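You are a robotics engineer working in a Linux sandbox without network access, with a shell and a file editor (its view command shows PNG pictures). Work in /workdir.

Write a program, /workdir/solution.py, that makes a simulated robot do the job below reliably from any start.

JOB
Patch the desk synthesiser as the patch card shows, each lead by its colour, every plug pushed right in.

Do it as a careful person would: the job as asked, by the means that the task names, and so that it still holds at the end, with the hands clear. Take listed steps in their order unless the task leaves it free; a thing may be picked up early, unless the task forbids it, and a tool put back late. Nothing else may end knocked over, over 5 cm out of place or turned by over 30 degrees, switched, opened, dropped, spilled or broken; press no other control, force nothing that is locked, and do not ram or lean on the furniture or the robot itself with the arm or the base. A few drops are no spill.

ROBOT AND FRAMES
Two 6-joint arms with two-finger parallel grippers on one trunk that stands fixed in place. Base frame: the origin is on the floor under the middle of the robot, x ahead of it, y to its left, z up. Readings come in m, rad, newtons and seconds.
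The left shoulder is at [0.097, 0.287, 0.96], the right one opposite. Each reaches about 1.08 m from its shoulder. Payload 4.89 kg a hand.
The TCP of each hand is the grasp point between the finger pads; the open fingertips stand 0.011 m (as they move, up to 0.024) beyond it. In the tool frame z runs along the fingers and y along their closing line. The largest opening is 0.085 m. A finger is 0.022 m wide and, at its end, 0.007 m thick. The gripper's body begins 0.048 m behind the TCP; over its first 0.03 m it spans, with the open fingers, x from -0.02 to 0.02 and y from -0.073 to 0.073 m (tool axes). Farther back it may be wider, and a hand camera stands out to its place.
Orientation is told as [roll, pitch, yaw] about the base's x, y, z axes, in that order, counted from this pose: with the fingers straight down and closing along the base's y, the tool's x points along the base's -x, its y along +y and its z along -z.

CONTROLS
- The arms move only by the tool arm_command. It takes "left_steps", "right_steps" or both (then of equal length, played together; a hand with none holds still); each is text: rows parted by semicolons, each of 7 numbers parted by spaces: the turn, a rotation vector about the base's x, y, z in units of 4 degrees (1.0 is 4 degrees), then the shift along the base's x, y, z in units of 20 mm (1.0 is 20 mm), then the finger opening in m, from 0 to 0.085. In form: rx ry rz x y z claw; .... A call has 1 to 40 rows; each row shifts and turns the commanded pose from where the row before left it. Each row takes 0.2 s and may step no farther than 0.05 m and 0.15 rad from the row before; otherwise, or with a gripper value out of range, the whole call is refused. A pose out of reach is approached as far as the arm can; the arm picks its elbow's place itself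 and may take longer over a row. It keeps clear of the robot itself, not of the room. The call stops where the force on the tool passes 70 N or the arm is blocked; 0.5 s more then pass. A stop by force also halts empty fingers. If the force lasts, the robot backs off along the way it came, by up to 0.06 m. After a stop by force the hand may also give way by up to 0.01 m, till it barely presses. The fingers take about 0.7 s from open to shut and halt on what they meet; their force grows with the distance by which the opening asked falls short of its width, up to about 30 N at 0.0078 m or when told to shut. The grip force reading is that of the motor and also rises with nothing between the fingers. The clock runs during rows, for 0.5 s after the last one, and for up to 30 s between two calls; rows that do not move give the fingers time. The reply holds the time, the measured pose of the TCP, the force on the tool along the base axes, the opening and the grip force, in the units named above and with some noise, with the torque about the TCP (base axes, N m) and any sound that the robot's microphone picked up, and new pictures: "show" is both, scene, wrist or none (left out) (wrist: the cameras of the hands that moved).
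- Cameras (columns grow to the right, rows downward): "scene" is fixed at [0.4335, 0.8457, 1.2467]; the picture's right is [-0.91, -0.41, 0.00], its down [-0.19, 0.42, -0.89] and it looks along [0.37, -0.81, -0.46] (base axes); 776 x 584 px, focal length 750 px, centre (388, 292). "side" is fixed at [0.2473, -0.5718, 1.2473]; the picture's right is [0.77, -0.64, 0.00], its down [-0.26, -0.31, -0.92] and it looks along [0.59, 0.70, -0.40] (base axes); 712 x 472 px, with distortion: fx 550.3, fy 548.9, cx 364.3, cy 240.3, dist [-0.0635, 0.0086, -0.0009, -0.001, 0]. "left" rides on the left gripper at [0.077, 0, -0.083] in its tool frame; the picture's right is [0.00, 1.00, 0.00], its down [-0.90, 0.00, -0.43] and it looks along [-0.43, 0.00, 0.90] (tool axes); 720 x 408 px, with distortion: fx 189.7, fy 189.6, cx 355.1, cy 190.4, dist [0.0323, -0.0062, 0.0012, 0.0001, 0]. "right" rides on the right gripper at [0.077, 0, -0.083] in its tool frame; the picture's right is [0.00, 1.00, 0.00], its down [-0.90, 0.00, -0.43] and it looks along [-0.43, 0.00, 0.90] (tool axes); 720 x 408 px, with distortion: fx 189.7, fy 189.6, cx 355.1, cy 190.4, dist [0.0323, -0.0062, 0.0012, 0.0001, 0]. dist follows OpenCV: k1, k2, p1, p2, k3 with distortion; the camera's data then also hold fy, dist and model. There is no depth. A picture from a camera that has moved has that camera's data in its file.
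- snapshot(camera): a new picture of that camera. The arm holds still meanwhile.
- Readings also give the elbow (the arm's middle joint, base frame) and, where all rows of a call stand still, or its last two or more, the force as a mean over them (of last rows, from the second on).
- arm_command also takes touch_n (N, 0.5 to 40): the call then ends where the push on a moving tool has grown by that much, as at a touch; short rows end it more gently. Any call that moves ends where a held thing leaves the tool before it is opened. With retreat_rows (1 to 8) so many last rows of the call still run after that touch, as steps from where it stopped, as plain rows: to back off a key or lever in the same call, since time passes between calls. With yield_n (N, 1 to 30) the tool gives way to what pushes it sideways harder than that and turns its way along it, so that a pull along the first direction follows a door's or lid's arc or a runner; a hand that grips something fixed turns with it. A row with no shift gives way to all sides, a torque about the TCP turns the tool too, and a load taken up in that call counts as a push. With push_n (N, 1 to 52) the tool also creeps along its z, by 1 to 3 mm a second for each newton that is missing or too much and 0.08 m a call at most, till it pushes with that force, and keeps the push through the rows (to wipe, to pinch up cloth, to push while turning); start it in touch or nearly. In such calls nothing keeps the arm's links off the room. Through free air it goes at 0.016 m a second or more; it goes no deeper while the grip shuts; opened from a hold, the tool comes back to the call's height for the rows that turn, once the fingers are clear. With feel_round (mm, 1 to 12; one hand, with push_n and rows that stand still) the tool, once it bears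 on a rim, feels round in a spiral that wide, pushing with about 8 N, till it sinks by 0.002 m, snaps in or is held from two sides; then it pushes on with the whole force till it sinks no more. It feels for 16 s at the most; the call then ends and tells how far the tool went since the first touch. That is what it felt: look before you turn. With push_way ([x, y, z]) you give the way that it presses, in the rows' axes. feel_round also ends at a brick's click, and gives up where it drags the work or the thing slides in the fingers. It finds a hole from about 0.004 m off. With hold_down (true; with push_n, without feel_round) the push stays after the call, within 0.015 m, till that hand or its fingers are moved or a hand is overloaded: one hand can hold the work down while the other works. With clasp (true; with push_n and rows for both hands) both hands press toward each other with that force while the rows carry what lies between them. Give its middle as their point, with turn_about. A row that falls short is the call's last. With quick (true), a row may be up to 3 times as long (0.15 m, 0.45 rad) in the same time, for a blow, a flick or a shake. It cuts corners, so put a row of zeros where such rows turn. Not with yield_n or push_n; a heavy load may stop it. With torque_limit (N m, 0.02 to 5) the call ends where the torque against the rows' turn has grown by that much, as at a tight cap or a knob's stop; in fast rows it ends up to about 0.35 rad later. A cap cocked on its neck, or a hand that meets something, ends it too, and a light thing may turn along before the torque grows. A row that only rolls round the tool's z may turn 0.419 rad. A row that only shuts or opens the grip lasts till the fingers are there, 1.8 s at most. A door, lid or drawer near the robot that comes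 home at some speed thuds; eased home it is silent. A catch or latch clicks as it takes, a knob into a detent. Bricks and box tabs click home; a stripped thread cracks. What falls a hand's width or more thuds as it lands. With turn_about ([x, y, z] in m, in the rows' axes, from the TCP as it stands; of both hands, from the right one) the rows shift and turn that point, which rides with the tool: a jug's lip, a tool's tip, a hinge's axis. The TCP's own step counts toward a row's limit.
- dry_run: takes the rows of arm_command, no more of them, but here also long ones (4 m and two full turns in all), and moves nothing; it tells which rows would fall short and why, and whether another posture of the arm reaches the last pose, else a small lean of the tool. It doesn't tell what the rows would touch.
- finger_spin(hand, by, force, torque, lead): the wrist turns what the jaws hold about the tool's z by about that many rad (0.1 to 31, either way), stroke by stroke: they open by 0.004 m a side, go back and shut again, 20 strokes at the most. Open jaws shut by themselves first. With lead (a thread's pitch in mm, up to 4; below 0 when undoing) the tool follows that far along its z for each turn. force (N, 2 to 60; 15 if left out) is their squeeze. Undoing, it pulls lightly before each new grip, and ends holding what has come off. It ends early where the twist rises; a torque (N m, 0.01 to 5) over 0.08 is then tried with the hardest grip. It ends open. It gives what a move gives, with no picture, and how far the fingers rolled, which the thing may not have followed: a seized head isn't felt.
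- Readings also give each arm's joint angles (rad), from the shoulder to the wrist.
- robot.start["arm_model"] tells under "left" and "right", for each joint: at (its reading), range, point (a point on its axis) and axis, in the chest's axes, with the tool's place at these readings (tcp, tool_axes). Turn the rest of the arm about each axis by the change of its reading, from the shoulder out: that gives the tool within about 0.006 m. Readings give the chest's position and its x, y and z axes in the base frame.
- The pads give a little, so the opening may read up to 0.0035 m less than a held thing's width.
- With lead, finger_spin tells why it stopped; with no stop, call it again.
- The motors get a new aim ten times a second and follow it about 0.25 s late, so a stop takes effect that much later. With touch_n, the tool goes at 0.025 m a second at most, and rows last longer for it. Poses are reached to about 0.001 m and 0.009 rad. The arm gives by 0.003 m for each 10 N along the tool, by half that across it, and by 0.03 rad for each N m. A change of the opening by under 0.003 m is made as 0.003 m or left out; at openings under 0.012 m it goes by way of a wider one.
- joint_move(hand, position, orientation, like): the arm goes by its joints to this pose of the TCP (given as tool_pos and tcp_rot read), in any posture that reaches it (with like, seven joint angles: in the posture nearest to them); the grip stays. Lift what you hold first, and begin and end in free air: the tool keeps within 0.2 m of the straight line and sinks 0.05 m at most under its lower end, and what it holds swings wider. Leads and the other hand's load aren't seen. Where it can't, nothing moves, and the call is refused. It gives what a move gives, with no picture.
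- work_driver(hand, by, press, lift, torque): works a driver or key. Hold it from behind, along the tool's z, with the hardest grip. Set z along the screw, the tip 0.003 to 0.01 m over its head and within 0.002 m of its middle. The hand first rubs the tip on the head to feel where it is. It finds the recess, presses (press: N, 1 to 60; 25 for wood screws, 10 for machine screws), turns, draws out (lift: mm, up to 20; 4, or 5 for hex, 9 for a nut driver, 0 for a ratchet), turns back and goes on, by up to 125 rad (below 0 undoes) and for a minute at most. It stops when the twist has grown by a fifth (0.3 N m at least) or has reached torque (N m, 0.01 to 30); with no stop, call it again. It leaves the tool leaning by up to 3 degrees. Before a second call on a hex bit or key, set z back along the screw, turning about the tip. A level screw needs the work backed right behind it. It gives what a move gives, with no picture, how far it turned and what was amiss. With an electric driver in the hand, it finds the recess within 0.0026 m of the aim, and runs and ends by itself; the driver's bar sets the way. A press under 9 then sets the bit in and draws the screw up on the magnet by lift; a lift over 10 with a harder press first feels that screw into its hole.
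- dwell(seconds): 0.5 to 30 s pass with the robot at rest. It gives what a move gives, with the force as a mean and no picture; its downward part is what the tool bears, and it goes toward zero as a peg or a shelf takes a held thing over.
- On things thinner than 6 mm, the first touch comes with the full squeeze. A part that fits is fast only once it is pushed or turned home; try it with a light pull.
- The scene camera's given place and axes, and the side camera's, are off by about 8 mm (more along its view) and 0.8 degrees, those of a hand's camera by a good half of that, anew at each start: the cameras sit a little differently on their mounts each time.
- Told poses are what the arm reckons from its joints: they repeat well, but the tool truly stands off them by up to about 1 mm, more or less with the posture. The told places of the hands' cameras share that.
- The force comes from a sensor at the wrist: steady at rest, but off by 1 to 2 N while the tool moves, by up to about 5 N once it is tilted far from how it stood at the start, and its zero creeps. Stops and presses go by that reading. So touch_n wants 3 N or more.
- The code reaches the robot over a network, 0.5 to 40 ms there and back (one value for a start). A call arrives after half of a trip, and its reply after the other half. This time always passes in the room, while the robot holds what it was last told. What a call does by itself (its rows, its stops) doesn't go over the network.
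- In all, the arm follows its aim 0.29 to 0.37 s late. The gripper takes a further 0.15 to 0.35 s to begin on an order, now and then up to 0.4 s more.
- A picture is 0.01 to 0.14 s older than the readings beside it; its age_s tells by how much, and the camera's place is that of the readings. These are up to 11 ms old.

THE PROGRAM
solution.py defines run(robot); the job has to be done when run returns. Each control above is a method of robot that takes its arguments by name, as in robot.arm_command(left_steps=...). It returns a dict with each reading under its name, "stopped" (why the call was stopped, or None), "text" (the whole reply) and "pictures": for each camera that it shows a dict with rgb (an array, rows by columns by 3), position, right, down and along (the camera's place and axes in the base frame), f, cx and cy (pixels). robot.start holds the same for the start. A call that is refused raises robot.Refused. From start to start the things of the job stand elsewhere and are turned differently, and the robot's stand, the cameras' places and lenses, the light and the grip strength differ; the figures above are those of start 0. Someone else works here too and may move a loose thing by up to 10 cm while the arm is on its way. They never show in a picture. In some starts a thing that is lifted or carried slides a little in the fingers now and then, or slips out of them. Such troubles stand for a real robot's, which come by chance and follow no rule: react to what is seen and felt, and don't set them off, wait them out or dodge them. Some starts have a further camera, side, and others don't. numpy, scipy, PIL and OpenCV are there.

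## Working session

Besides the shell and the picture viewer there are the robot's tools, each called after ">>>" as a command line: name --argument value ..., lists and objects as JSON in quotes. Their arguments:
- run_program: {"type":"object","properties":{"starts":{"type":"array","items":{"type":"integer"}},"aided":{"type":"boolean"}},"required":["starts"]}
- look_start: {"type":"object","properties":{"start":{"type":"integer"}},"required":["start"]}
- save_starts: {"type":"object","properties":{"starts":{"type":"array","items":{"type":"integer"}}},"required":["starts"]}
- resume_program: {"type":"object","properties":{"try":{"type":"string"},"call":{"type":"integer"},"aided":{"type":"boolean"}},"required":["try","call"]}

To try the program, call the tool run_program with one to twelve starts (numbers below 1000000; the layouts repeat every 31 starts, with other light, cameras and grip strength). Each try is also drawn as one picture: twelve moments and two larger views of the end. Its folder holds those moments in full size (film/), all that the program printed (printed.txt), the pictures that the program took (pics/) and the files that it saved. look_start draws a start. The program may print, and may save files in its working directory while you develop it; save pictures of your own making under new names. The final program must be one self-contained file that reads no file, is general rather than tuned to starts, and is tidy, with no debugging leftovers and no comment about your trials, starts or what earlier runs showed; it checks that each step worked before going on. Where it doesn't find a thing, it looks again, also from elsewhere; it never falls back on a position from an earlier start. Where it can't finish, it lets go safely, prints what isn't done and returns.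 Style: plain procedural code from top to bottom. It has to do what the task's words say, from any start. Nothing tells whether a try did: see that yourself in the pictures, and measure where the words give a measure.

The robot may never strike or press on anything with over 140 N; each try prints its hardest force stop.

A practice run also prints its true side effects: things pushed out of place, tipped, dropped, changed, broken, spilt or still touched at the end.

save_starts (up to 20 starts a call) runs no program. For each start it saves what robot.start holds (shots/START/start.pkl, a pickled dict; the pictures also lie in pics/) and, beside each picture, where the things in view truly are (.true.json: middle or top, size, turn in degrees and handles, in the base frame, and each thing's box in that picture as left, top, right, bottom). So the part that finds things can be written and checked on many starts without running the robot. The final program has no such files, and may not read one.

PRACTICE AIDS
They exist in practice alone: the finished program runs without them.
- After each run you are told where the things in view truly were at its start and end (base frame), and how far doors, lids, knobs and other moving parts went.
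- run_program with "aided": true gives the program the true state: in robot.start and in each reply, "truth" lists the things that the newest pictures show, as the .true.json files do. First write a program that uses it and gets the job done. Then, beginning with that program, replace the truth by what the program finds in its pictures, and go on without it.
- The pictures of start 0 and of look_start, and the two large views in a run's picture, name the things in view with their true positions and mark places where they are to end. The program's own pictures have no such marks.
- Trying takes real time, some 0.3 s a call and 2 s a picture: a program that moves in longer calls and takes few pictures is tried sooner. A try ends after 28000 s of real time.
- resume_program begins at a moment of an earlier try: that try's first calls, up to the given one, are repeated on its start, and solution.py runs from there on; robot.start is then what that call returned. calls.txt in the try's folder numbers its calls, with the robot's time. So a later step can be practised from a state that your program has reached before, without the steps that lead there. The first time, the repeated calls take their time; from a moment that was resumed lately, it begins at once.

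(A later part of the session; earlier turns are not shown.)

>>> run_program --starts '[214,219,223,224,225,226,227,228,229,230,245,276]'

```text
start 214: the program ran to its end; ended at 915 s after 439 calls; force stops 0; side effects: none; picture: runs/020_start214/film.png
truly, at the start (base frame, m): yellow patch lead middle [0.806, 0.317, 0.747]; yellow patch plug middle [0.935, 0.34, 0.75], turned -87.0 degrees; yellow patch plug middle [0.937, 0.309, 0.75], turned -87.0 degrees; green patch lead middle [0.739, -0.33, 0.747]; green patch plug middle [0.87, -0.322, 0.75], turned -93.0 degrees; green patch plug middle [0.868, -0.353, 0.75], turned -93.0 degrees; red patch lead middle [0.802, 0.379, 0.747]; red patch plug middle [0.931, 0.402, 0.75], turned -87.0 degrees; red patch plug middle [0.933, 0.371, 0.75], turned -87.0 degrees; blue patch lead middle [0.81, 0.255, 0.747]; blue patch plug middle [0.939, 0.278, 0.75], turned -87.0 degrees; blue patch plug middle [0.941, 0.248, 0.75], turned -87.0 degrees; white patch lead middle [0.744, -0.246, 0.747]; white patch plug middle [0.875, -0.239, 0.75], turned -93.0 degrees; white patch plug middle [0.873, -0.27, 0.75], turned -93.0 degrees
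truly, at the end (base frame, m): yellow patch lead middle [0.758, 0.099, 0.773]; yellow patch plug middle [0.883, 0.12, 0.78], turned -114.0 degrees; yellow patch plug middle [0.85, 0.047, 0.78], turned -114.0 degrees; green patch lead middle [0.775, 0.133, 0.772]; green patch plug middle [0.905, 0.17, 0.78], turned 67.0 degrees; green patch plug middle [0.839, 0.022, 0.78], turned -114.0 degrees; red patch lead middle [0.757, 0.089, 0.774]; red patch plug middle [0.894, 0.145, 0.78], turned -113.0 degrees; red patch plug middle [0.806, -0.052, 0.78], turned -114.0 degrees; blue patch lead middle [0.741, 0.052, 0.765]; blue patch plug middle [0.871, 0.096, 0.78], turned -113.0 degrees; blue patch plug middle [0.795, -0.077, 0.78], turned -114.0 degrees; white patch lead middle [0.76, 0.1, 0.761]; white patch plug middle [0.828, -0.003, 0.78], turned 66.0 degrees; white patch plug middle [0.861, 0.071, 0.78], turned -114.0 degrees; right lead tray middle [0.768, -0.29, 0.745], turned -93.0 degrees
fails 1 real 1587

start 219: the program ran to its end; ended at 846 s after 393 calls; force stops 0; side effects: none; picture: runs/020_start219/film.png
truly, at the start (base frame, m): yellow patch lead middle [0.751, 0.268, 0.747]; yellow patch plug middle [0.882, 0.284, 0.75], turned -90.0 degrees; yellow patch plug middle [0.882, 0.253, 0.75], turned -90.0 degrees; green patch lead middle [0.757, -0.363, 0.747]; green patch plug middle [0.887, -0.349, 0.75], turned -90.0 degrees; green patch plug middle [0.887, -0.38, 0.75], turned -90.0 degrees; red patch lead middle [0.751, 0.33, 0.747]; red patch plug middle [0.882, 0.346, 0.75], turned -90.0 degrees; red patch plug middle [0.882, 0.315, 0.75], turned -90.0 degrees; blue patch lead middle [0.751, 0.207, 0.747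]; blue patch plug middle [0.882, 0.222, 0.75], turned -90.0 degrees; blue patch plug middle [0.881, 0.191, 0.75], turned -90.0 degrees; white patch lead middle [0.757, -0.279, 0.747]; white patch plug middle [0.888, -0.265, 0.75], turned -90.0 degrees; white patch plug middle [0.888, -0.296, 0.75], turned -90.0 degrees
truly, at the end (base frame, m): yellow patch lead middle [0.689, -0.024, 0.761]; yellow patch plug middle [0.801, 0.028, 0.78], turned -80.0 degrees; yellow patch plug middle [0.814, -0.052, 0.78], turned 99.0 degrees; green patch lead middle [0.7, -0.021, 0.766]; green patch plug middle [0.792, 0.081, 0.78], turned 100.0 degrees; green patch plug middle [0.819, -0.079, 0.78], turned -81.0 degrees; red patch lead middle [0.711, -0.066, 0.767]; red patch plug middle [0.796, 0.054, 0.78], turned -80.0 degrees; red patch plug middle [0.832, -0.158, 0.78], turned 102.0 degrees; blue patch lead middle [0.717, -0.107, 0.763]; blue patch plug middle [0.805, 0.001, 0.78], turned -80.0 degrees; blue patch plug middle [0.836, -0.185, 0.78], turned -81.0 degrees; white patch lead middle [0.696, -0.08, 0.758]; white patch plug middle [0.81, -0.026, 0.78], turned -82.0 degrees; white patch plug middle [0.822, -0.105, 0.78], turned -81.0 degrees; left lead tray middle [0.778, 0.268, 0.745], turned -90.0 degrees
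fails 0 real 1402

start 223: the program ran to its end; ended at 825 s after 394 calls; force stops 0; side effects: none; picture: runs/020_start223/film.png
truly, at the start (base frame, m): yellow patch lead middle [0.785, 0.32, 0.747]; yellow patch plug middle [0.915, 0.339, 0.75], turned -88.0 degrees; yellow patch plug middle [0.916, 0.308, 0.75], turned -88.0 degrees; green patch lead middle [0.762, -0.314, 0.747]; green patch plug middle [0.894, -0.313, 0.75], turned -96.0 degrees; green patch plug middle [0.89, -0.344, 0.75], turned -96.0 degrees; red patch lead middle [0.784, 0.382, 0.747]; red patch plug middle [0.914, 0.401, 0.75], turned -88.0 degrees; red patch plug middle [0.914, 0.37, 0.75], turned -88.0 degrees; blue patch lead middle [0.787, 0.258, 0.747]; blue patch plug middle [0.917, 0.277, 0.75], turned -88.0 degrees; blue patch plug middle [0.918, 0.246, 0.75], turned -88.0 degrees; white patch lead middle [0.771, -0.23, 0.747]; white patch plug middle [0.903, -0.229, 0.75], turned -96.0 degrees; white patch plug middle [0.899, -0.26, 0.75], turned -96.0 degrees
truly, at the end (base frame, m): yellow patch lead middle [0.695, 0.07, 0.766]; yellow patch plug middle [0.815, 0.112, 0.78], turned -85.0 degrees; yellow patch plug middle [0.821, 0.032, 0.78], turned -86.0 degrees; green patch lead middle [0.703, 0.072, 0.774]; green patch plug middle [0.811, 0.166, 0.78], turned 95.0 degrees; green patch plug middle [0.823, 0.005, 0.78], turned -86.0 degrees; red patch lead middle [0.722, 0.023, 0.774]; red patch plug middle [0.813, 0.139, 0.78], turned -85.0 degrees; red patch plug middle [0.829, -0.076, 0.78], turned 95.0 degrees; blue patch lead middle [0.724, -0.017, 0.758]; blue patch plug middle [0.817, 0.086, 0.78], turned -85.0 degrees; blue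 patch plug middle [0.831, -0.103, 0.78], turned 94.0 degrees; white patch lead middle [0.705, 0.02, 0.764]; white patch plug middle [0.819, 0.059, 0.78], turned 95.0 degrees; white patch plug middle [0.825, -0.022, 0.78], turned -86.0 degrees; right lead tray middle [0.793, -0.275, 0.745], turned -96.0 degrees
fails 0 real 1421

start 224: the program ran to its end; ended at 864 s after 404 calls; force stops 1, the hardest at 70 N; side effects: none; picture: runs/020_start224/film.png
truly, at the start (base frame, m): yellow patch lead middle [0.79, 0.276, 0.747]; yellow patch plug middle [0.921, 0.277, 0.75], turned -96.0 degrees; yellow patch plug middle [0.918, 0.246, 0.75], turned -96.0 degrees; green patch lead middle [0.742, -0.391, 0.747]; green patch plug middle [0.872, -0.373, 0.75], turned -89.0 degrees; green patch plug middle [0.872, -0.404, 0.75], turned -89.0 degrees; red patch lead middle [0.797, 0.337, 0.747]; red patch plug middle [0.928, 0.339, 0.75], turned -96.0 degrees; red patch plug middle [0.925, 0.308, 0.75], turned -96.0 degrees; blue patch lead middle [0.784, 0.214, 0.747]; blue patch plug middle [0.915, 0.215, 0.75], turned -96.0 degrees; blue patch plug middle [0.911, 0.185, 0.75], turned -96.0 degrees; white patch lead middle [0.74, -0.307, 0.747]; white patch plug middle [0.87, -0.289, 0.75], turned -89.0 degrees; white patch plug middle [0.871, -0.32, 0.75], turned -89.0 degrees; right lead tray middle [0.767, -0.349, 0.745], turned -89.0 degrees
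truly, at the end (base frame, m): yellow patch lead middle [0.713, 0.046, 0.76]; yellow patch plug middle [0.839, 0.056, 0.78], turned -103.0 degrees; yellow patch plug middle [0.822, -0.023, 0.78], turned -104.0 degrees; green patch lead middle [0.722, 0.052, 0.767]; green patch plug middle [0.851, 0.109, 0.78], turned -105.0 degrees; green patch plug middle [0.815, -0.049, 0.78], turned -104.0 degrees; red patch lead middle [0.727, 0.001, 0.772]; red patch plug middle [0.846, 0.082, 0.78], turned -103.0 degrees; red patch plug middle [0.796, -0.128, 0.78], turned 76.0 degrees; blue patch lead middle [0.716, -0.034, 0.759]; blue patch plug middle [0.834, 0.029, 0.78], turned -103.0 degrees; blue patch plug middle [0.791, -0.154, 0.78], turned -104.0 degrees; white patch lead middle [0.701, -0.005, 0.764]; white patch plug middle [0.828, 0.003, 0.78], turned -104.0 degrees; white patch plug middle [0.809, -0.076, 0.78], turned -104.0 degrees; right lead tray middle [0.767, -0.349, 0.745], turned -89.0 degrees
fails 0 real 1499

start 225: the program ran to its end; ended at 790 s after 376 calls; force stops 0; side effects: none; picture: runs/020_start225/film.png
truly, at the start (base frame, m): yellow patch lead middle [0.807, 0.289, 0.747]; yellow patch plug middle [0.938, 0.287, 0.75], turned -98.0 degrees; yellow patch plug middle [0.934, 0.257, 0.75], turned -98.0 degrees; green patch lead middle [0.801, -0.398, 0.747]; green patch plug middle [0.928, -0.365, 0.75], turned -82.0 degrees; green patch plug middle [0.933, -0.395, 0.75], turned -82.0 degrees; red patch lead middle [0.815, 0.351, 0.747]; red patch plug middle [0.946, 0.349, 0.75], turned -98.0 degrees; red patch plug middle [0.942, 0.318, 0.75], turned -98.0 degrees; blue patch lead middle [0.798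, 0.228, 0.747]; blue patch plug middle [0.93, 0.226, 0.75], turned -98.0 degrees; blue patch plug middle [0.926, 0.195, 0.75], turned -98.0 degrees; white patch lead middle [0.789, -0.315, 0.747]; white patch plug middle [0.916, -0.281, 0.75], turned -82.0 degrees; white patch plug middle [0.921, -0.312, 0.75], turned -82.0 degrees; empty can middle [0.41, -0.71, 0.957], turned 180.0 degrees
truly, at the end (base frame, m): yellow patch lead middle [0.731, 0.027, 0.764]; yellow patch plug middle [0.857, 0.063, 0.78], turned -97.0 degrees; yellow patch plug middle [0.847, -0.018, 0.78], turned 82.0 degrees; green patch lead middle [0.75, 0.027, 0.773]; green patch plug middle [0.864, 0.116, 0.78], turned -97.0 degrees; green patch plug middle [0.844, -0.044, 0.78], turned -97.0 degrees; red patch lead middle [0.741, 0.004, 0.771]; red patch plug middle [0.861, 0.089, 0.78], turned -97.0 degrees; red patch plug middle [0.834, -0.125, 0.78], turned 82.0 degrees; blue patch lead middle [0.743, -0.041, 0.759]; blue patch plug middle [0.853, 0.036, 0.78], turned -97.0 degrees; blue patch plug middle [0.83, -0.151, 0.78], turned -98.0 degrees; white patch lead middle [0.725, -0.017, 0.764]; white patch plug middle [0.85, 0.009, 0.78], turned -97.0 degrees; white patch plug middle [0.839, -0.071, 0.78], turned -97.0 degrees; right lead tray middle [0.822, -0.353, 0.745], turned -82.0 degrees
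fails 0 real 1345

start 226: the program ran to its end; ended at 824 s after 396 calls; force stops 0; side effects: none; picture: runs/020_start226/film.png
truly, at the start (base frame, m): yellow patch lead middle [0.776, 0.335, 0.747]; yellow patch plug middle [0.907, 0.345, 0.75], turned -92.0 degrees; yellow patch plug middle [0.905, 0.314, 0.75], turned -92.0 degrees; green patch lead middle [0.767, -0.323, 0.747]; green patch plug middle [0.896, -0.3, 0.75], turned -87.0 degrees; green patch plug middle [0.898, -0.331, 0.75], turned -87.0 degrees; red patch lead middle [0.778, 0.397, 0.747]; red patch plug middle [0.909, 0.407, 0.75], turned -92.0 degrees; red patch plug middle [0.908, 0.376, 0.75], turned -92.0 degrees; blue patch lead middle [0.773, 0.273, 0.747]; blue patch plug middle [0.904, 0.283, 0.75], turned -92.0 degrees; blue patch plug middle [0.903, 0.252, 0.75], turned -92.0 degrees; white patch lead middle [0.762, -0.239, 0.747]; white patch plug middle [0.891, -0.216, 0.75], turned -87.0 degrees; white patch plug middle [0.893, -0.247, 0.75], turned -87.0 degrees; left lead tray middle [0.802, 0.334, 0.745], turned -92.0 degrees
truly, at the end (base frame, m): yellow patch lead middle [0.699, 0.035, 0.758]; yellow patch plug middle [0.814, 0.084, 0.78], turned -84.0 degrees; yellow patch plug middle [0.821, 0.003, 0.78], turned -84.0 degrees; green patch lead middle [0.706, 0.041, 0.767]; green patch plug middle [0.809, 0.137, 0.78], turned 102.0 degrees; green patch plug middle [0.824, -0.024, 0.78], turned -85.0 degrees; red patch lead middle [0.72, -0.007, 0.767]; red patch plug middle [0.81, 0.11, 0.78], turned -84.0 degrees; red patch plug middle [0.832, -0.104, 0.78], turned 95.0 degrees; blue patch lead middle [0.72, -0.045, 0.763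]; blue patch plug middle [0.816, 0.057, 0.78], turned -84.0 degrees; blue patch plug middle [0.834, -0.131, 0.78], turned -84.0 degrees; white patch lead middle [0.703, -0.017, 0.756]; white patch plug middle [0.819, 0.03, 0.78], turned -84.0 degrees; white patch plug middle [0.827, -0.05, 0.78], turned -85.0 degrees; right lead tray middle [0.791, -0.28, 0.745], turned -87.0 degrees
fails 0 real 1399

start 227: the program ran to its end; ended at 852 s after 393 calls; force stops 0; side effects: none; picture: runs/020_start227/film.png
truly, at the start (base frame, m): yellow patch lead middle [0.788, 0.32, 0.747]; yellow patch plug middle [0.918, 0.342, 0.75], turned -87.0 degrees; yellow patch plug middle [0.919, 0.311, 0.75], turned -87.0 degrees; green patch lead middle [0.761, -0.33, 0.747]; green patch plug middle [0.892, -0.319, 0.75], turned -92.0 degrees; green patch plug middle [0.891, -0.35, 0.75], turned -92.0 degrees; red patch lead middle [0.785, 0.382, 0.747]; red patch plug middle [0.915, 0.404, 0.75], turned -87.0 degrees; red patch plug middle [0.916, 0.373, 0.75], turned -87.0 degrees; blue patch lead middle [0.791, 0.258, 0.747]; blue patch plug middle [0.921, 0.28, 0.75], turned -87.0 degrees; blue patch plug middle [0.922, 0.249, 0.75], turned -87.0 degrees; white patch lead middle [0.764, -0.246, 0.747]; white patch plug middle [0.895, -0.235, 0.75], turned -92.0 degrees; white patch plug middle [0.894, -0.266, 0.75], turned -92.0 degrees; left lead tray middle [0.815, 0.321, 0.745], turned -87.0 degrees
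truly, at the end (base frame, m): yellow patch lead middle [0.693, 0.033, 0.765]; yellow patch plug middle [0.811, 0.08, 0.78], turned -86.0 degrees; yellow patch plug middle [0.816, -0.001, 0.78], turned 93.0 degrees; green patch lead middle [0.701, 0.039, 0.773]; green patch plug middle [0.808, 0.133, 0.78], turned 94.0 degrees; green patch plug middle [0.818, -0.028, 0.78], turned -87.0 degrees; red patch lead middle [0.715, -0.007, 0.775]; red patch plug middle [0.81, 0.106, 0.78], turned -86.0 degrees; red patch plug middle [0.823, -0.109, 0.78], turned 94.0 degrees; blue patch lead middle [0.714, -0.041, 0.765]; blue patch plug middle [0.813, 0.053, 0.78], turned -86.0 degrees; blue patch plug middle [0.825, -0.136, 0.78], turned -85.0 degrees; white patch lead middle [0.701, -0.016, 0.758]; white patch plug middle [0.815, 0.026, 0.78], turned 94.0 degrees; white patch plug middle [0.82, -0.055, 0.78], turned -87.0 degrees; right lead tray middle [0.789, -0.29, 0.745], turned -92.0 degrees
fails 0 real 1448

start 228: the program ran to its end; ended at 809 s after 381 calls; force stops 0; side effects: none; picture: runs/020_start228/film.png
truly, at the start (base frame, m): yellow patch lead middle [0.777, 0.229, 0.747]; yellow patch plug middle [0.908, 0.237, 0.75], turned -93.0 degrees; yellow patch plug middle [0.906, 0.206, 0.75], turned -93.0 degrees; green patch lead middle [0.759, -0.411, 0.747]; green patch plug middle [0.891, -0.413, 0.75], turned -98.0 degrees; green patch plug middle [0.887, -0.444, 0.75], turned -98.0 degrees; red patch lead middle [0.781, 0.291, 0.747]; red patch plug middle [0.912, 0.299, 0.75], turned -93.0 degrees; red patch plug middle [0.91, 0.268, 0.75], turned -93.0 degrees; blue patch lead middle [0.774, 0.167, 0.747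]; blue patch plug middle [0.905, 0.175, 0.75], turned -93.0 degrees; blue patch plug middle [0.903, 0.144, 0.75], turned -93.0 degrees; white patch lead middle [0.771, -0.328, 0.747]; white patch plug middle [0.902, -0.33, 0.75], turned -98.0 degrees; white patch plug middle [0.898, -0.361, 0.75], turned -98.0 degrees; right lead tray middle [0.791, -0.373, 0.745], turned -98.0 degrees
truly, at the end (base frame, m): yellow patch lead middle [0.674, -0.046, 0.761]; yellow patch plug middle [0.788, 0.007, 0.78], turned -83.0 degrees; yellow patch plug middle [0.797, -0.073, 0.78], turned -79.0 degrees; green patch lead middle [0.68, -0.033, 0.764]; green patch plug middle [0.78, 0.06, 0.78], turned 97.0 degrees; green patch plug middle [0.8, -0.1, 0.78], turned -83.0 degrees; red patch lead middle [0.706, -0.081, 0.775]; red patch plug middle [0.783, 0.033, 0.78], turned -82.0 degrees; red patch plug middle [0.81, -0.18, 0.78], turned 97.0 degrees; blue patch lead middle [0.697, -0.124, 0.763]; blue patch plug middle [0.791, -0.02, 0.78], turned -83.0 degrees; blue patch plug middle [0.813, -0.207, 0.78], turned -83.0 degrees; white patch lead middle [0.677, -0.099, 0.765]; white patch plug middle [0.794, -0.047, 0.78], turned -84.0 degrees; white patch plug middle [0.803, -0.127, 0.78], turned -83.0 degrees; right lead tray middle [0.791, -0.374, 0.745], turned -98.0 degrees
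fails 0 real 1372

start 229: the program ran to its end; ended at 819 s after 392 calls; force stops 0; side effects: none; picture: runs/020_start229/film.png
truly, at the start (base frame, m): yellow patch lead middle [0.746, 0.328, 0.747]; yellow patch plug middle [0.878, 0.325, 0.75], turned -98.0 degrees; yellow patch plug middle [0.873, 0.294, 0.75], turned -98.0 degrees; green patch lead middle [0.77, -0.353, 0.747]; green patch plug middle [0.894, -0.309, 0.75], turned -77.0 degrees; green patch plug middle [0.901, -0.339, 0.75], turned -77.0 degrees; red patch lead middle [0.755, 0.39, 0.747]; red patch plug middle [0.886, 0.387, 0.75], turned -98.0 degrees; red patch plug middle [0.882, 0.356, 0.75], turned -98.0 degrees; blue patch lead middle [0.738, 0.267, 0.747]; blue patch plug middle [0.869, 0.264, 0.75], turned -98.0 degrees; blue patch plug middle [0.865, 0.233, 0.75], turned -98.0 degrees; white patch lead middle [0.751, -0.271, 0.747]; white patch plug middle [0.875, -0.227, 0.75], turned -77.0 degrees; white patch plug middle [0.882, -0.257, 0.75], turned -77.0 degrees; left lead tray middle [0.772, 0.324, 0.745], turned -98.0 degrees
truly, at the end (base frame, m): yellow patch lead middle [0.675, 0.036, 0.759]; yellow patch plug middle [0.799, -0.004, 0.78], turned -86.0 degrees; yellow patch plug middle [0.792, 0.077, 0.78], turned -85.0 degrees; green patch lead middle [0.682, 0.038, 0.766]; green patch plug middle [0.789, 0.131, 0.78], turned 97.0 degrees; green patch plug middle [0.801, -0.031, 0.78], turned -86.0 degrees; red patch lead middle [0.699, -0.013, 0.768]; red patch plug middle [0.791, 0.104, 0.78], turned -85.0 degrees; red patch plug middle [0.807, -0.112, 0.78], turned 95.0 degrees; blue patch lead middle [0.699, -0.051, 0.764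]; blue patch plug middle [0.795, 0.05, 0.78], turned -85.0 degrees; blue patch plug middle [0.809, -0.138, 0.78], turned -86.0 degrees; white patch lead middle [0.681, -0.014, 0.756]; white patch plug middle [0.797, 0.023, 0.78], turned -85.0 degrees; white patch plug middle [0.803, -0.058, 0.78], turned -86.0 degrees; left lead tray middle [0.773, 0.324, 0.745], turned -98.0 degrees
fails 0 real 1375

start 230: the program ran to its end; ended at 779 s after 374 calls; force stops 0; side effects: none; picture: runs/020_start230/film.png
truly, at the start (base frame, m): yellow patch lead middle [0.792, 0.238, 0.747]; yellow patch plug middle [0.923, 0.235, 0.75], turned -98.0 degrees; yellow patch plug middle [0.919, 0.204, 0.75], turned -98.0 degrees; green patch lead middle [0.822, -0.453, 0.747]; green patch plug middle [0.947, -0.414, 0.75], turned -79.0 degrees; green patch plug middle [0.953, -0.444, 0.75], turned -79.0 degrees; red patch lead middle [0.8, 0.299, 0.747]; red patch plug middle [0.931, 0.296, 0.75], turned -98.0 degrees; red patch plug middle [0.927, 0.266, 0.75], turned -98.0 degrees; blue patch lead middle [0.783, 0.176, 0.747]; blue patch plug middle [0.914, 0.173, 0.75], turned -98.0 degrees; blue patch plug middle [0.91, 0.143, 0.75], turned -98.0 degrees; white patch lead middle [0.807, -0.37, 0.747]; white patch plug middle [0.932, -0.331, 0.75], turned -79.0 degrees; white patch plug middle [0.938, -0.362, 0.75], turned -79.0 degrees; left lead tray middle [0.818, 0.234, 0.745], turned -98.0 degrees
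truly, at the end (base frame, m): yellow patch lead middle [0.725, -0.011, 0.764]; yellow patch plug middle [0.851, 0.023, 0.78], turned -94.0 degrees; yellow patch plug middle [0.845, -0.057, 0.78], turned 85.0 degrees; green patch lead middle [0.737, -0.004, 0.771]; green patch plug middle [0.855, 0.077, 0.78], turned -95.0 degrees; green patch plug middle [0.843, -0.084, 0.78], turned -94.0 degrees; red patch lead middle [0.746, -0.048, 0.774]; red patch plug middle [0.853, 0.05, 0.78], turned -94.0 degrees; red patch plug middle [0.836, -0.165, 0.78], turned -96.0 degrees; blue patch lead middle [0.743, -0.086, 0.759]; blue patch plug middle [0.849, -0.004, 0.78], turned -94.0 degrees; blue patch plug middle [0.835, -0.192, 0.78], turned -95.0 degrees; white patch lead middle [0.722, -0.061, 0.764]; white patch plug middle [0.846, -0.03, 0.78], turned -95.0 degrees; white patch plug middle [0.841, -0.111, 0.78], turned -95.0 degrees; left lead tray middle [0.818, 0.234, 0.745], turned -98.0 degrees
fails 0 real 1314

start 245: the program ran to its end; ended at 879 s after 413 calls; force stops 0; side effects: none; picture: runs/020_start245/film.png
truly, at the start (base frame, m): yellow patch lead middle [0.806, 0.317, 0.747]; yellow patch plug middle [0.935, 0.34, 0.75], turned -87.0 degrees; yellow patch plug middle [0.937, 0.309, 0.75], turned -87.0 degrees; green patch lead middle [0.739, -0.33, 0.747]; green patch plug middle [0.87, -0.322, 0.75], turned -93.0 degrees; green patch plug middle [0.868, -0.353, 0.75], turned -93.0 degrees; red patch lead middle [0.802, 0.379, 0.747]; red patch plug middle [0.931, 0.402, 0.75], turned -87.0 degrees; red patch plug middle [0.933, 0.371, 0.75], turned -87.0 degrees; blue patch lead middle [0.81, 0.255, 0.747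]; blue patch plug middle [0.939, 0.278, 0.75], turned -87.0 degrees; blue patch plug middle [0.941, 0.248, 0.75], turned -87.0 degrees; white patch lead middle [0.744, -0.246, 0.747]; white patch plug middle [0.875, -0.239, 0.75], turned -93.0 degrees; white patch plug middle [0.873, -0.27, 0.75], turned -93.0 degrees; right lead tray middle [0.768, -0.29, 0.745], turned -93.0 degrees
truly, at the end (base frame, m): yellow patch lead middle [0.754, 0.127, 0.757]; yellow patch plug middle [0.882, 0.121, 0.78], turned -114.0 degrees; yellow patch plug middle [0.85, 0.046, 0.78], turned -114.0 degrees; green patch lead middle [0.778, 0.104, 0.777]; green patch plug middle [0.905, 0.17, 0.78], turned 67.0 degrees; green patch plug middle [0.839, 0.022, 0.78], turned -114.0 degrees; red patch lead middle [0.758, 0.089, 0.78]; red patch plug middle [0.894, 0.145, 0.78], turned -114.0 degrees; red patch plug middle [0.806, -0.052, 0.78], turned -114.0 degrees; blue patch lead middle [0.741, 0.053, 0.761]; blue patch plug middle [0.871, 0.096, 0.78], turned -114.0 degrees; blue patch plug middle [0.795, -0.077, 0.78], turned 62.0 degrees; white patch lead middle [0.738, 0.087, 0.761]; white patch plug middle [0.861, 0.071, 0.78], turned -115.0 degrees; white patch plug middle [0.828, -0.003, 0.78], turned -114.0 degrees; right lead tray middle [0.768, -0.29, 0.745], turned -93.0 degrees
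fails 1 real 1517

start 276: the program ran to its end; ended at 838 s after 399 calls; force stops 0; side effects: none; picture: runs/020_start276/film.png
truly, at the start (base frame, m): yellow patch lead middle [0.806, 0.317, 0.747]; yellow patch plug middle [0.935, 0.34, 0.75], turned -87.0 degrees; yellow patch plug middle [0.937, 0.309, 0.75], turned -87.0 degrees; green patch lead middle [0.739, -0.33, 0.747]; green patch plug middle [0.87, -0.322, 0.75], turned -93.0 degrees; green patch plug middle [0.868, -0.353, 0.75], turned -93.0 degrees; red patch lead middle [0.802, 0.379, 0.747]; red patch plug middle [0.931, 0.402, 0.75], turned -87.0 degrees; red patch plug middle [0.933, 0.371, 0.75], turned -87.0 degrees; blue patch lead middle [0.81, 0.255, 0.747]; blue patch plug middle [0.939, 0.278, 0.75], turned -87.0 degrees; blue patch plug middle [0.941, 0.248, 0.75], turned -87.0 degrees; white patch lead middle [0.744, -0.246, 0.747]; white patch plug middle [0.875, -0.239, 0.75], turned -93.0 degrees; white patch plug middle [0.873, -0.27, 0.75], turned -93.0 degrees; left lead tray middle [0.832, 0.318, 0.745], turned -87.0 degrees
truly, at the end (base frame, m): yellow patch lead middle [0.756, 0.133, 0.761]; yellow patch plug middle [0.883, 0.12, 0.78], turned -114.0 degrees; yellow patch plug middle [0.85, 0.047, 0.78], turned -114.0 degrees; green patch lead middle [0.774, 0.104, 0.772]; green patch plug middle [0.905, 0.17, 0.78], turned 67.0 degrees; green patch plug middle [0.839, 0.022, 0.78], turned -114.0 degrees; red patch lead middle [0.759, 0.09, 0.771]; red patch plug middle [0.894, 0.145, 0.78], turned -114.0 degrees; red patch plug middle [0.806, -0.052, 0.78], turned -114.0 degrees; blue patch lead middle [0.74, 0.053, 0.761];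 blue patch plug middle [0.872, 0.096, 0.78], turned -113.0 degrees; blue patch plug middle [0.795, -0.077, 0.78], turned 64.0 degrees; white patch lead middle [0.736, 0.088, 0.759]; white patch plug middle [0.86, 0.071, 0.78], turned -114.0 degrees; white patch plug middle [0.827, -0.002, 0.78], turned -114.0 degrees; right lead tray middle [0.768, -0.29, 0.745], turned -94.0 degrees
fails 1 real 1438
```

```bash
cd /workdir/dev; python3 tr.py $(ls ../runs | grep ^020) | grep -v "^ o" | grep "==\|!\|FAIL\|F \| B \|?\|TUG\|heard\|STOP\|again" | cut -c1-330
```

```text
== 020_start214
white 4 c28 t51 r59: o c? c? c? c? c? o c? c? c? o c? P(y-0.1 l0.21 r0.00 w24) roll0.100 [-21.8:5 -19.3:13 -15.4:14S -15.3:8]
green 0 c141 t290 r428: o P(y-1.3 l0.21 r0.00 w24) rollNONE FAIL LD o P(y0.4 l0.03 r0.28 w18) LD o P(y0.4 l0.21 r0.00 w24) roll-0.00 [-24.0:1x -20.6:8 -18.2:22 -14.5:15S -14.5:6]
yellow 2 c291 t606 r962: o P(y0.1 l0.21 r0.00 w24) roll-0.00 [-29.6:3x -20.3:3F -20.1:3 -19.6:19 -15.5:16S -15.5:6]
red 1 c353 t737 r1223: o P(y0.0 l0.03 r0.28 w18) LD o P(y0.1 l0.21 r0.00 w24) roll-0.00 [-30.5:2x -20.1:3F -19.9:4 -16.5:11S -16.6:4]
== 020_start219
red 9 c354 t760 r1223: o P(y0.7 l0.21 r0.00 w24) roll-0.30 [-26.9:2x -20.5:3F -20.3:4 -19.1:16 -14.9:12S -14.8:8]
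== 020_start223
== 020_start224
green 0 c258 t539 r887: o P(y-1.1 l0.21 r0.00 w24) roll0.500 STOP<row 2 (right hand): the force on the tool passed its limit> IN:True [-26.6:3x -16.6:2F -15.4:3x -13.6:1 -11.0:2 -11.0:0 -10.9:4 -11.4:1 -11.4:2 B -12.1:1 -50.4:1 -50.4:0 -30.6:1 -30.6:1]
red 9 c346 t732 r1245: o P(y0.3 l0.21 r0.00 w24) roll-0.00 [-28.9:2x -21.1:2F -21.5:2 -19.2:15 -15.3:14S -15.2:5]
again 0 roll-0.00 [ B -23.2:0 -50.1:1 -50.5:1 -37.9:0x] True
== 020_start225
== 020_start226
red 1 c310 t640 r1063: o P(y-0.0 l0.03 r0.28 w18) LD o P(y0.1 l0.21 r0.00 w24) roll-0.00 [-27.6:2x -17.9:4F -18.0:2 -16.6:14S -16.6:7]
== 020_start227
green 0 c276 t595 r962: o P(y-0.7 l0.21 r0.00 w24) roll0.100 [-27.9:2x -21.0:4F -21.2:2 -20.4:16 -15.0:16S -14.9:7]
== 020_start228
== 020_start229
white 4 c60 t119 r185: o P(y-0.2 l0.03 r0.28 w18) LD o P(y-0.4 l0.21 r0.00 w24) roll0.000 [-28.9:1x -20.5:3F -20.7:1 -19.5:17 -15.7:16S -15.6:5]
== 020_start230
== 020_start245
green 0 c258 t542 r866: o P(y-1.3 l0.21 r0.00 w24) rollNONE FAIL LD o P(y0.4 l0.03 r0.28 w18) LD o P(y0.9 l0.21 r0.00 w24) roll-0.00 [-23.7:6 -21.4:18 -17.0:22S -17.0:4]
== 020_start276
green 0 c261 t543 r863: o P(y-1.3 l0.21 r0.00 w24) rollNONE FAIL LD o P(y0.6 l0.21 r0.00 w18) roll-0.00 [-22.0:5 -19.1:15 -15.1:15S -15.1:5]
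```

```bash
cd /workdir/dev; awk '/> patch_jack green 0/{c++} c==1' ../runs/020_start224/trace.txt | awk '/> patch_jack red/{exit} {print}' | grep -v "loose_plugs\|overview\|update_panel" | cut -c1-230; echo ======; awk '/> order_of_work/{c++} c==1' ../runs/020_start214/trace.txt | head -42 | cut -c1-260
```

```text
  > patch_jack green 0 call 258 t 538.6 real 887
       # view 58
    > close_look green [0.8201 -0.3364 0.7502 -1.0983 0.0000] call 260 t 542.4 real 891
       # view 59
    < close_look (right, <d>, [0.8210 -0.3375 0.7502 -1.1034 0.0000])
    > choose_grip right <d> [0.8210 -0.3375 0.7502 -1.1034 0.0000] call 262 t 547.5 real 896
    < choose_grip ([0.8196 -0.3348 0.7499 -1.1034 0.2100 0.0000], 0.0240, True)
    > pick right [0.8210 -0.3375 0.7502 -1.1034 0.0000] [0.8196 -0.3348 0.7499 -1.1034 0.2100 0.0000] 0.0240 call 262 t 547.5 real 896
       . r 3 P [297.   53.1  14.6] [-63.1  12.4  -0.2] F [-0.6, 2.0, -0.5] w 0.0237  
      > feel_floor right [0.8196 -0.3348 0.7499 -1.1034 0.2100 0.0000] 0.7447 [0.0939 -0.1861 -0.9780] call 263 t 549.3 real 897
         . r 19 P [304.5  60.  -30.3] [-63.1  11.7   0. ] F [-0.2, 0.8, 0.0] w 0.0237 stopped in row 15 (right hand): the force on the tool changed by as mu 
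      < feel_floor 0.7443
       . r 1 P [304.3  60.  -30.3] [-63.1  11.7   0. ] F [0.0, 1.1, -0.3] w 0.0237  
       . r 3 P [304.6  59.9 -29.3] [-63.1  11.7   0. ] F [0.1, 1.3, 0.0] w 0.0108  
    < pick -0.0007
    > plug_in right green 0 {reach:0.0300, rise:-0.0007, lean:0.2040} call 267 t 557.7 real 905
      > carry right [0.7390 0.0170 0.8797 -0.2326 0.6500 0.0000] 0.0750 call 267 t 557.7 real 905
      < carry None
         # view 60
      > plan_hands right 0 {reach:0.0300, rise:-0.0007, lean:0.2040} call 269 t 565.1 real 931
      < plan_hands (0.5000, [0.9422 0.0923 0.8647 -1.5000 0.7500 -0.0000])
      > hold_case left [0.9422 0.0923 0.8647 -1.5000 0.7500 -0.0000] call 269 t 565.1 real 932
         . l 19 P [-139.5   80.2  119.4] [-86.   43.1   0. ] F [0.6, 1.3, 3.5] w 0.0  
        > feel_floor left [0.9422 0.0923 0.8647 -1.5000 0.7500 -0.0000] 0.8587 call 270 t 570.9 real 941
           . l 20 P [-140.6   79.9   86.7] [-86.1  42.7   0.3] F [0.3, 0.7, 3.6] w 0.0 stopped in row 18 (left hand): the force on the tool changed by as muc 
        < feel_floor 0.8567
         . l 5 P [-140.7   79.8   86.8] [-86.   43.7   0.7] F [-5.2, 0.7, 34.7] w 0.0  
      < hold_case True
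         # view 61
      > held_colour right <d> {reach:0.0300, rise:-0.0007, lean:0.2040} call 274 t 578.2 real 953
      < held_colour green
       # view 62
      > push_home right [0.8337 0.1125 0.7803 -0.2331 0.2040 0.5000] call 276 t 583.6 real 970
         . r 3 P [-134.2  -34.3    0.4] [-13.6  11.2  28.5] F [1.2, 0.1, 0.8] w 0.0108  
         . r 12 P [-134.   -26.6    0.8] [-13.6  11.6  28.2] F [1.7, -2.2, 0.1] w 0.0108 stopped in row 10 (right hand): the force on the tool changed by as mu 
         . r 5 P [-132.3  -16.6    4.8] [-12.8  10.2  29.9] F [-1.6, -0.5, -0.3] w 0.01 stopped in row 5 (right hand): it sank and bears again, or is held fro 
         . r 3 P [-131.2  -15.4    7.3] [-12.8  10.8  29.7] F [-2.6, -1.9, 5.4] w 0.0 stopped in row 2 (right hand): the force on the tool passed its limit  
         . r 3 P [-131.   -13.6    7.2] [-12.9  10.7  29.8] F [-1.3, -0.1, 3.8] w 0.0  
         . r 3 P [-130.8  -11.     7.2] [-12.9  10.7  29.8] F [-1.5, -1.0, 3.8] w 0.0  
         . r 1 P [-130.8  -11.     7.2] [-12.8  10.9  29.9] F [0.3, 0.2, 4.0] w 0.0  
        > pin_is_in right [0.8331 0.1101 0.7845 -0.2331 0.2040 0.5000] call 283 t 603.1 real 1029
           . r 4 P [-131.2  -10.9    7.4] [-12.8  10.8  29.6] F [-1.6, -3.8, 4.6] w 0.0  
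           . r 6 P [-129.5  -11.4    7.2] [-12.8  10.9  29.9] F [1.2, 0.7, 2.9] w 0.0  
           . r 4 P [-129.7  -11.4    7.2] [-12.8  10.8  29.6] F [0.3, -2.2, 4.0] w 0.0  
        < pin_is_in True
        > push_from_behind right [0.8331 0.1101 0.7845 -0.2331 0.2040 0.5000] call 286 t 607.9 real 1040
           . r 3 P [-130.1  -12.1    7.5] [-12.8  10.8  29.6] F [1.0, 1.0, 0.5] w 0.016  
           . r 10 P [-132.5  -50.4    2.2] [-13.6  11.2  28.8] F [0.8, 0.3, 0.0] w 0.016  
           . r 3 P [-132.4  -50.4    2.4] [-13.4  11.6  28.6] F [0.4, -0.2, 0.2] w 0.006  
           . r 10 P [-131.9  -30.6    5. ] [-13.4  11.6  28.6] F [0.1, 0.7, -0.8] w 0.006  
           . r 1 P [-132.   -30.6    5.2] [-13.4  11.6  28.6] F [-0.1, 0.8, -0.8] w 0.006  
        < push_from_behind False
      < push_home part way
    < plug_in part way
    > check_jacks right call 296 t 629.5 real 1079
         # view 63
    < check_jacks None
  < patch_jack None
======
  > order_of_work ((yellow, 2, 5), (green, 6, 0), (red, 1, 9), (blue, 10, 3)) call 23 t 37.0 real 44
    > overview [0.9200 -0.2577 0.7803] call 23 t 37.0 real 44
       # view 11
    < overview <d>
    > loose_plugs <d> yellow [0.9200 -0.2577 0.7803] 0.2400 call 25 t 42.5 real 49
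    < loose_plugs ()
    > loose_plugs <d> green [0.9200 -0.2577 0.7803] 0.2400 call 25 t 42.5 real 49
    < loose_plugs ([0.8662 -0.3528 0.7508 -0.0647 0.0000], [0.8678 -0.3220 0.7508 -0.0638 0.0000])
    > loose_plugs <d> red [0.9200 -0.2577 0.7803] 0.2400 call 25 t 42.5 real 49
    < loose_plugs ()
    > loose_plugs <d> blue [0.9200 -0.2577 0.7803] 0.2400 call 25 t 42.5 real 50
    < loose_plugs ()
    > loose_plugs <d> white [0.9200 -0.2577 0.7803] 0.2400 call 25 t 42.5 real 50
    < loose_plugs ([1.1642 -0.0789 0.7458 -1.2325 0.0000], [0.8715 -0.2697 0.7508 -0.0752 0.0000], [0.8732 -0.2384 0.7508 -0.0639 0.0000])
    > overview [0.9200 0.3423 0.7803] call 25 t 42.5 real 51
       # view 12
    < overview <d>
    > loose_plugs <d> yellow [0.9200 0.3423 0.7803] 0.2400 call 28 t 51.0 real 58
    < loose_plugs ([0.9332 0.3401 0.7508 0.0592 0.0000], [0.9348 0.3093 0.7508 0.0560 0.0000])
    > loose_plugs <d> red [0.9200 0.3423 0.7803] 0.2400 call 28 t 51.0 real 58
    < loose_plugs ([0.9296 0.4023 0.7508 0.0750 0.0000], [0.9313 0.3707 0.7508 0.0615 0.0000])
    > loose_plugs <d> blue [0.9200 0.3423 0.7803] 0.2400 call 28 t 51.0 real 59
    < loose_plugs ([0.9369 0.2782 0.7508 0.0528 0.0000], [0.9386 0.2473 0.7508 0.0526 0.0000])
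  < order_of_work ((white, 4), (white, 7), (green, 6), (green, 0))
  > patch_jack white 4 call 28 t 51.0 real 59
    > overview [1.1642 -0.0789 0.7458] call 28 t 51.0 real 59
       # view 13
    < overview <d>
    > loose_plugs <d> white [1.1642 -0.0789 0.7458] 0.2400 call 31 t 59.4 real 66
    < loose_plugs ([1.2367 -0.1934 0.7458 -0.1316 0.0000], [1.1900 -0.1573 0.7458 1.7938 0.0000], [1.1820 -0.1332 0.7458 -1.3104 0.0000], [1.1753 -0.1109 0.7458 -1.2543 0.0000])
    > close_look white [1.2367 -0.1934 0.7458 -0.1316 0.0000] call 31 t 59.4 real 67
    < close_look None
    > close_look white [1.1900 -0.1573 0.7458 1.7938 0.0000] call 31 t 59.4 real 67
    < close_look None
    > close_look white [1.1820 -0.1332 0.7458 -1.3104 0.0000] call 31 t 59.4 real 67
    < close_look None
    > close_look white [1.1753 -0.1109 0.7458 -1.2543 0.0000] call 31 t 59.4 real 67
    < close_look None
    > close_look white [1.1669 -0.0843 0.7458 1.8608 0.0000] call 31 t 59.4 real 67
    < close_look None
    > overview [1.0400 -0.2577 0.7803] call 31 t 59.4 real 67
       # view 14
```

```bash
cd /workdir/dev; cat > k22.py <<'E'
import re,glob,sys,numpy as np
for f in sorted(sum([glob.glob(f'/workdir/runs/{r}_*/trace.txt') for r in sys.argv[1:]],[])):
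    L=open(f).read().splitlines(); fault=False
    for k,l in enumerate(L):
        if '> pick' in l: fault='FAULT' in L[k-1]
        if 'FAULT rise' in l: fault=True
        m=re.search(r'> plug_in (\w+) (\w+) (\d+)',l)
        if m: who=m.groups()
        if '> push_home' in l and not fault:
            rows=[]
            for x in L[k+1:]:
                if '< push_home' in x: break
                m=re.search(r'\. \w (\d+) P \[(.*?)\] \[(.*?)\] F \[(.*?)\] w (\S+)(.*)',x)
                if m: rows.append((int(m.group(1)),np.array(m.group(2).split(),float)-[(int(who[2])-5)*27,0,0],m.group(4),m.group(5),m.group(6),m.group(3).split()[2]))
            if len(rows)>2 and rows[2][0]==5 and 'stopped' in rows[2][4]:
                d=rows[2][1]-rows[0][1]; e=rows[-1][1]-rows[0][1]
                print(f.split('/')[3][2:3]+f.split('/')[3][9:],*who,'roll',rows[0][5],'touch %.1f F'%rows[1][1][1],rows[1][2],'d(%.1f %.1f)'%tuple((rows[1][1]-rows[0][1])[[0,2]]),'| felt %.1f d(%.1f %.1f) w'%(rows[2][1][1],d[0],d[2]),rows[2][3],'| end %.1f d(%.1f %.1f)'%(rows[-1][1][1],e[0],e[2]))
E
python3 k22.py 012 013 015 016 020; grep -h "it sank" ../runs/00[5-8]*/printed.txt | head -3 | cut -c1-600
```

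```text
254 left red 9 roll -40. touch -27.6 F 0.9, -0.7, 1.3 d(0.1 -0.5) | felt -20.6 d(-0.3 0.5) w 0.0109 | end -36.2 d(-0.4 -0.4)
254 left blue 10 roll -40.2 touch -29.5 F -0.4, -1.4, 2.2 d(0.3 0.8) | felt -18.3 d(2.1 1.6) w 0.0109 | end -32.9 d(3.0 1.0)
379 left red 9 roll 0.2 touch -28.9 F 0.3, -0.1, 0.9 d(-0.4 -0.1) | felt -21.7 d(0.0 1.1) w 0.0106 | end -16.3 d(-0.1 0.3)
385 right blue 10 roll 0.1 touch -30.2 F -3.0, 0.2, 0.6 d(0.4 -0.3) | felt -22.8 d(0.5 2.8) w 0.0109 | end -15.6 d(0.6 1.4)
390 left green 0 roll 0.1 touch -28.5 F -1.2, 0.8, -0.1 d(0.4 0.2) | felt -17.0 d(1.2 0.6) w 0.0109 | end -16.9 d(1.3 0.0)
595 right green 0 roll 0. touch -28.9 F -2.8, -0.4, 1.3 d(0.1 0.6) | felt -20.0 d(1.8 1.1) w 0.0108 | end -15.6 d(2.1 -0.1)
597 left blue 3 roll 0.2 touch -28.4 F -1.6, -0.9, 0.6 d(0.7 0.0) | felt -19.7 d(1.2 2.0) w 0.0109 | end -17.0 d(0.9 0.8)
598 right white 4 roll 0.2 touch -28.8 F -2.0, 2.0, 0.4 d(0.4 -0.4) | felt -18.8 d(0.0 1.8) w 0.0107 | end -15.1 d(-0.3 2.1)
631020 left yellow 2 roll 0.1 touch -28.2 F -0.4, -0.9, 0.0 d(0.2 0.2) | felt -15.3 d(-0.4 0.7) w 0.0107 | end -15.5 d(-0.6 0.0)
631020 left yellow 5 roll 0. touch -27.1 F 0.2, -1.3, 2.1 d(-0.4 0.6) | felt -20.0 d(-0.6 2.3) w 0.0107 | end -15.1 d(-0.2 0.7)
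631020 left green 6 roll -0.2 touch -28.2 F -0.8, -0.6, 0.3 d(0.0 -0.4) | felt -24.0 d(0.9 4.3) w 0.0107 | end -31.0 d(0.4 3.5)
631020 left red 9 roll 0.2 touch -28.7 F -0.1, -0.4, 1.0 d(0.0 0.0) | felt -15.9 d(0.2 1.5) w 0.0107 | end -16.0 d(0.7 1.1)
63114 right white 7 roll 0. touch -27.6 F 1.5, -1.7, 0.5 d(1.6 0.4) | felt -15.9 d(1.1 1.3) w 0.0107 | end -16.1 d(1.4 0.1)
63118 left red 9 roll -11.4 touch -29.2 F -2.0, 0.2, 0.2 d(0.3 0.2) | felt -20.6 d(-0.5 -1.7) w 0.0108 | end -15.6 d(-0.1 -3.0)
0214 left blue 3 roll -0.1 touch -28.4 F -2.2, 0.8, 0.7 d(-0.5 0.1) | felt -15.5 d(1.9 -0.8) w 0.0108 | end -15.3 d(1.9 -1.9)
0214 left yellow 2 roll 0. touch -29.6 F -2.7, 0.3, 0.6 d(-0.3 1.2) | felt -20.3 d(2.8 -0.3) w 0.0108 | end -15.5 d(2.6 -0.9)
0214 left red 1 roll 0.1 touch -30.5 F -2.3, 0.7, 0.8 d(-0.2 -0.2) | felt -20.1 d(2.1 0.2) w 0.0108 | end -16.6 d(1.9 -0.8)
0219 left red 9 roll -17.1 touch -26.9 F -1.6, -1.0, 2.8 d(0.5 0.7) | felt -20.5 d(0.5 1.9) w 0.0108 | end -14.8 d(1.1 0.8)
0224 right green 0 roll 28.5 touch -26.6 F 1.7, -2.2, 0.1 d(0.2 0.4) | felt -16.6 d(1.9 4.4) w 0.01 | end -30.6 d(2.2 4.8)
0224 left red 9 roll 0.1 touch -28.9 F -1.7, 1.6, 1.5 d(0.6 -0.2) | felt -21.1 d(0.3 2.3) w 0.0108 | end -15.2 d(0.4 0.8)
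0226 right green 0 roll 5.9 touch -27.4 F 0.6, -2.1, 0.1 d(1.0 0.7) | felt -15.3 d(1.9 1.4) w 0.0108 | end -15.3 d(1.6 0.5)
0226 left red 1 roll -0.1 touch -27.6 F -1.6, -0.6, 1.8 d(0.0 0.2) | felt -17.9 d(0.1 1.6) w 0.0108 | end -16.6 d(0.3 0.7)
0227 right green 0 roll 5.8 touch -27.9 F -1.1, -1.6, -0.4 d(0.0 0.8) | felt -21.0 d(0.9 1.5) w 0.0109 | end -14.9 d(0.9 0.5)
0229 right white 4 roll 0.1 touch -28.9 F -0.8, -0.4, -0.9 d(-0.2 1.0) | felt -20.5 d(1.5 2.1) w 0.0107 | end -15.6 d(1.9 1.5)
['chest position: [-0.0001, -0.0001, 0.9599]', 'chest axes: [[1.0, 0.0, 0.0], [0.0, 1.0, 0.0], [0.0, 0.0, 1.0]]', 'stopped in row 5 (left hand): it sank and bears again, or is held from two sides; the commanded pose is now the measured one'] stopped in row 5 (left hand): it sank and bears again, or is held from two sides; the commanded pose is now the measured one
```

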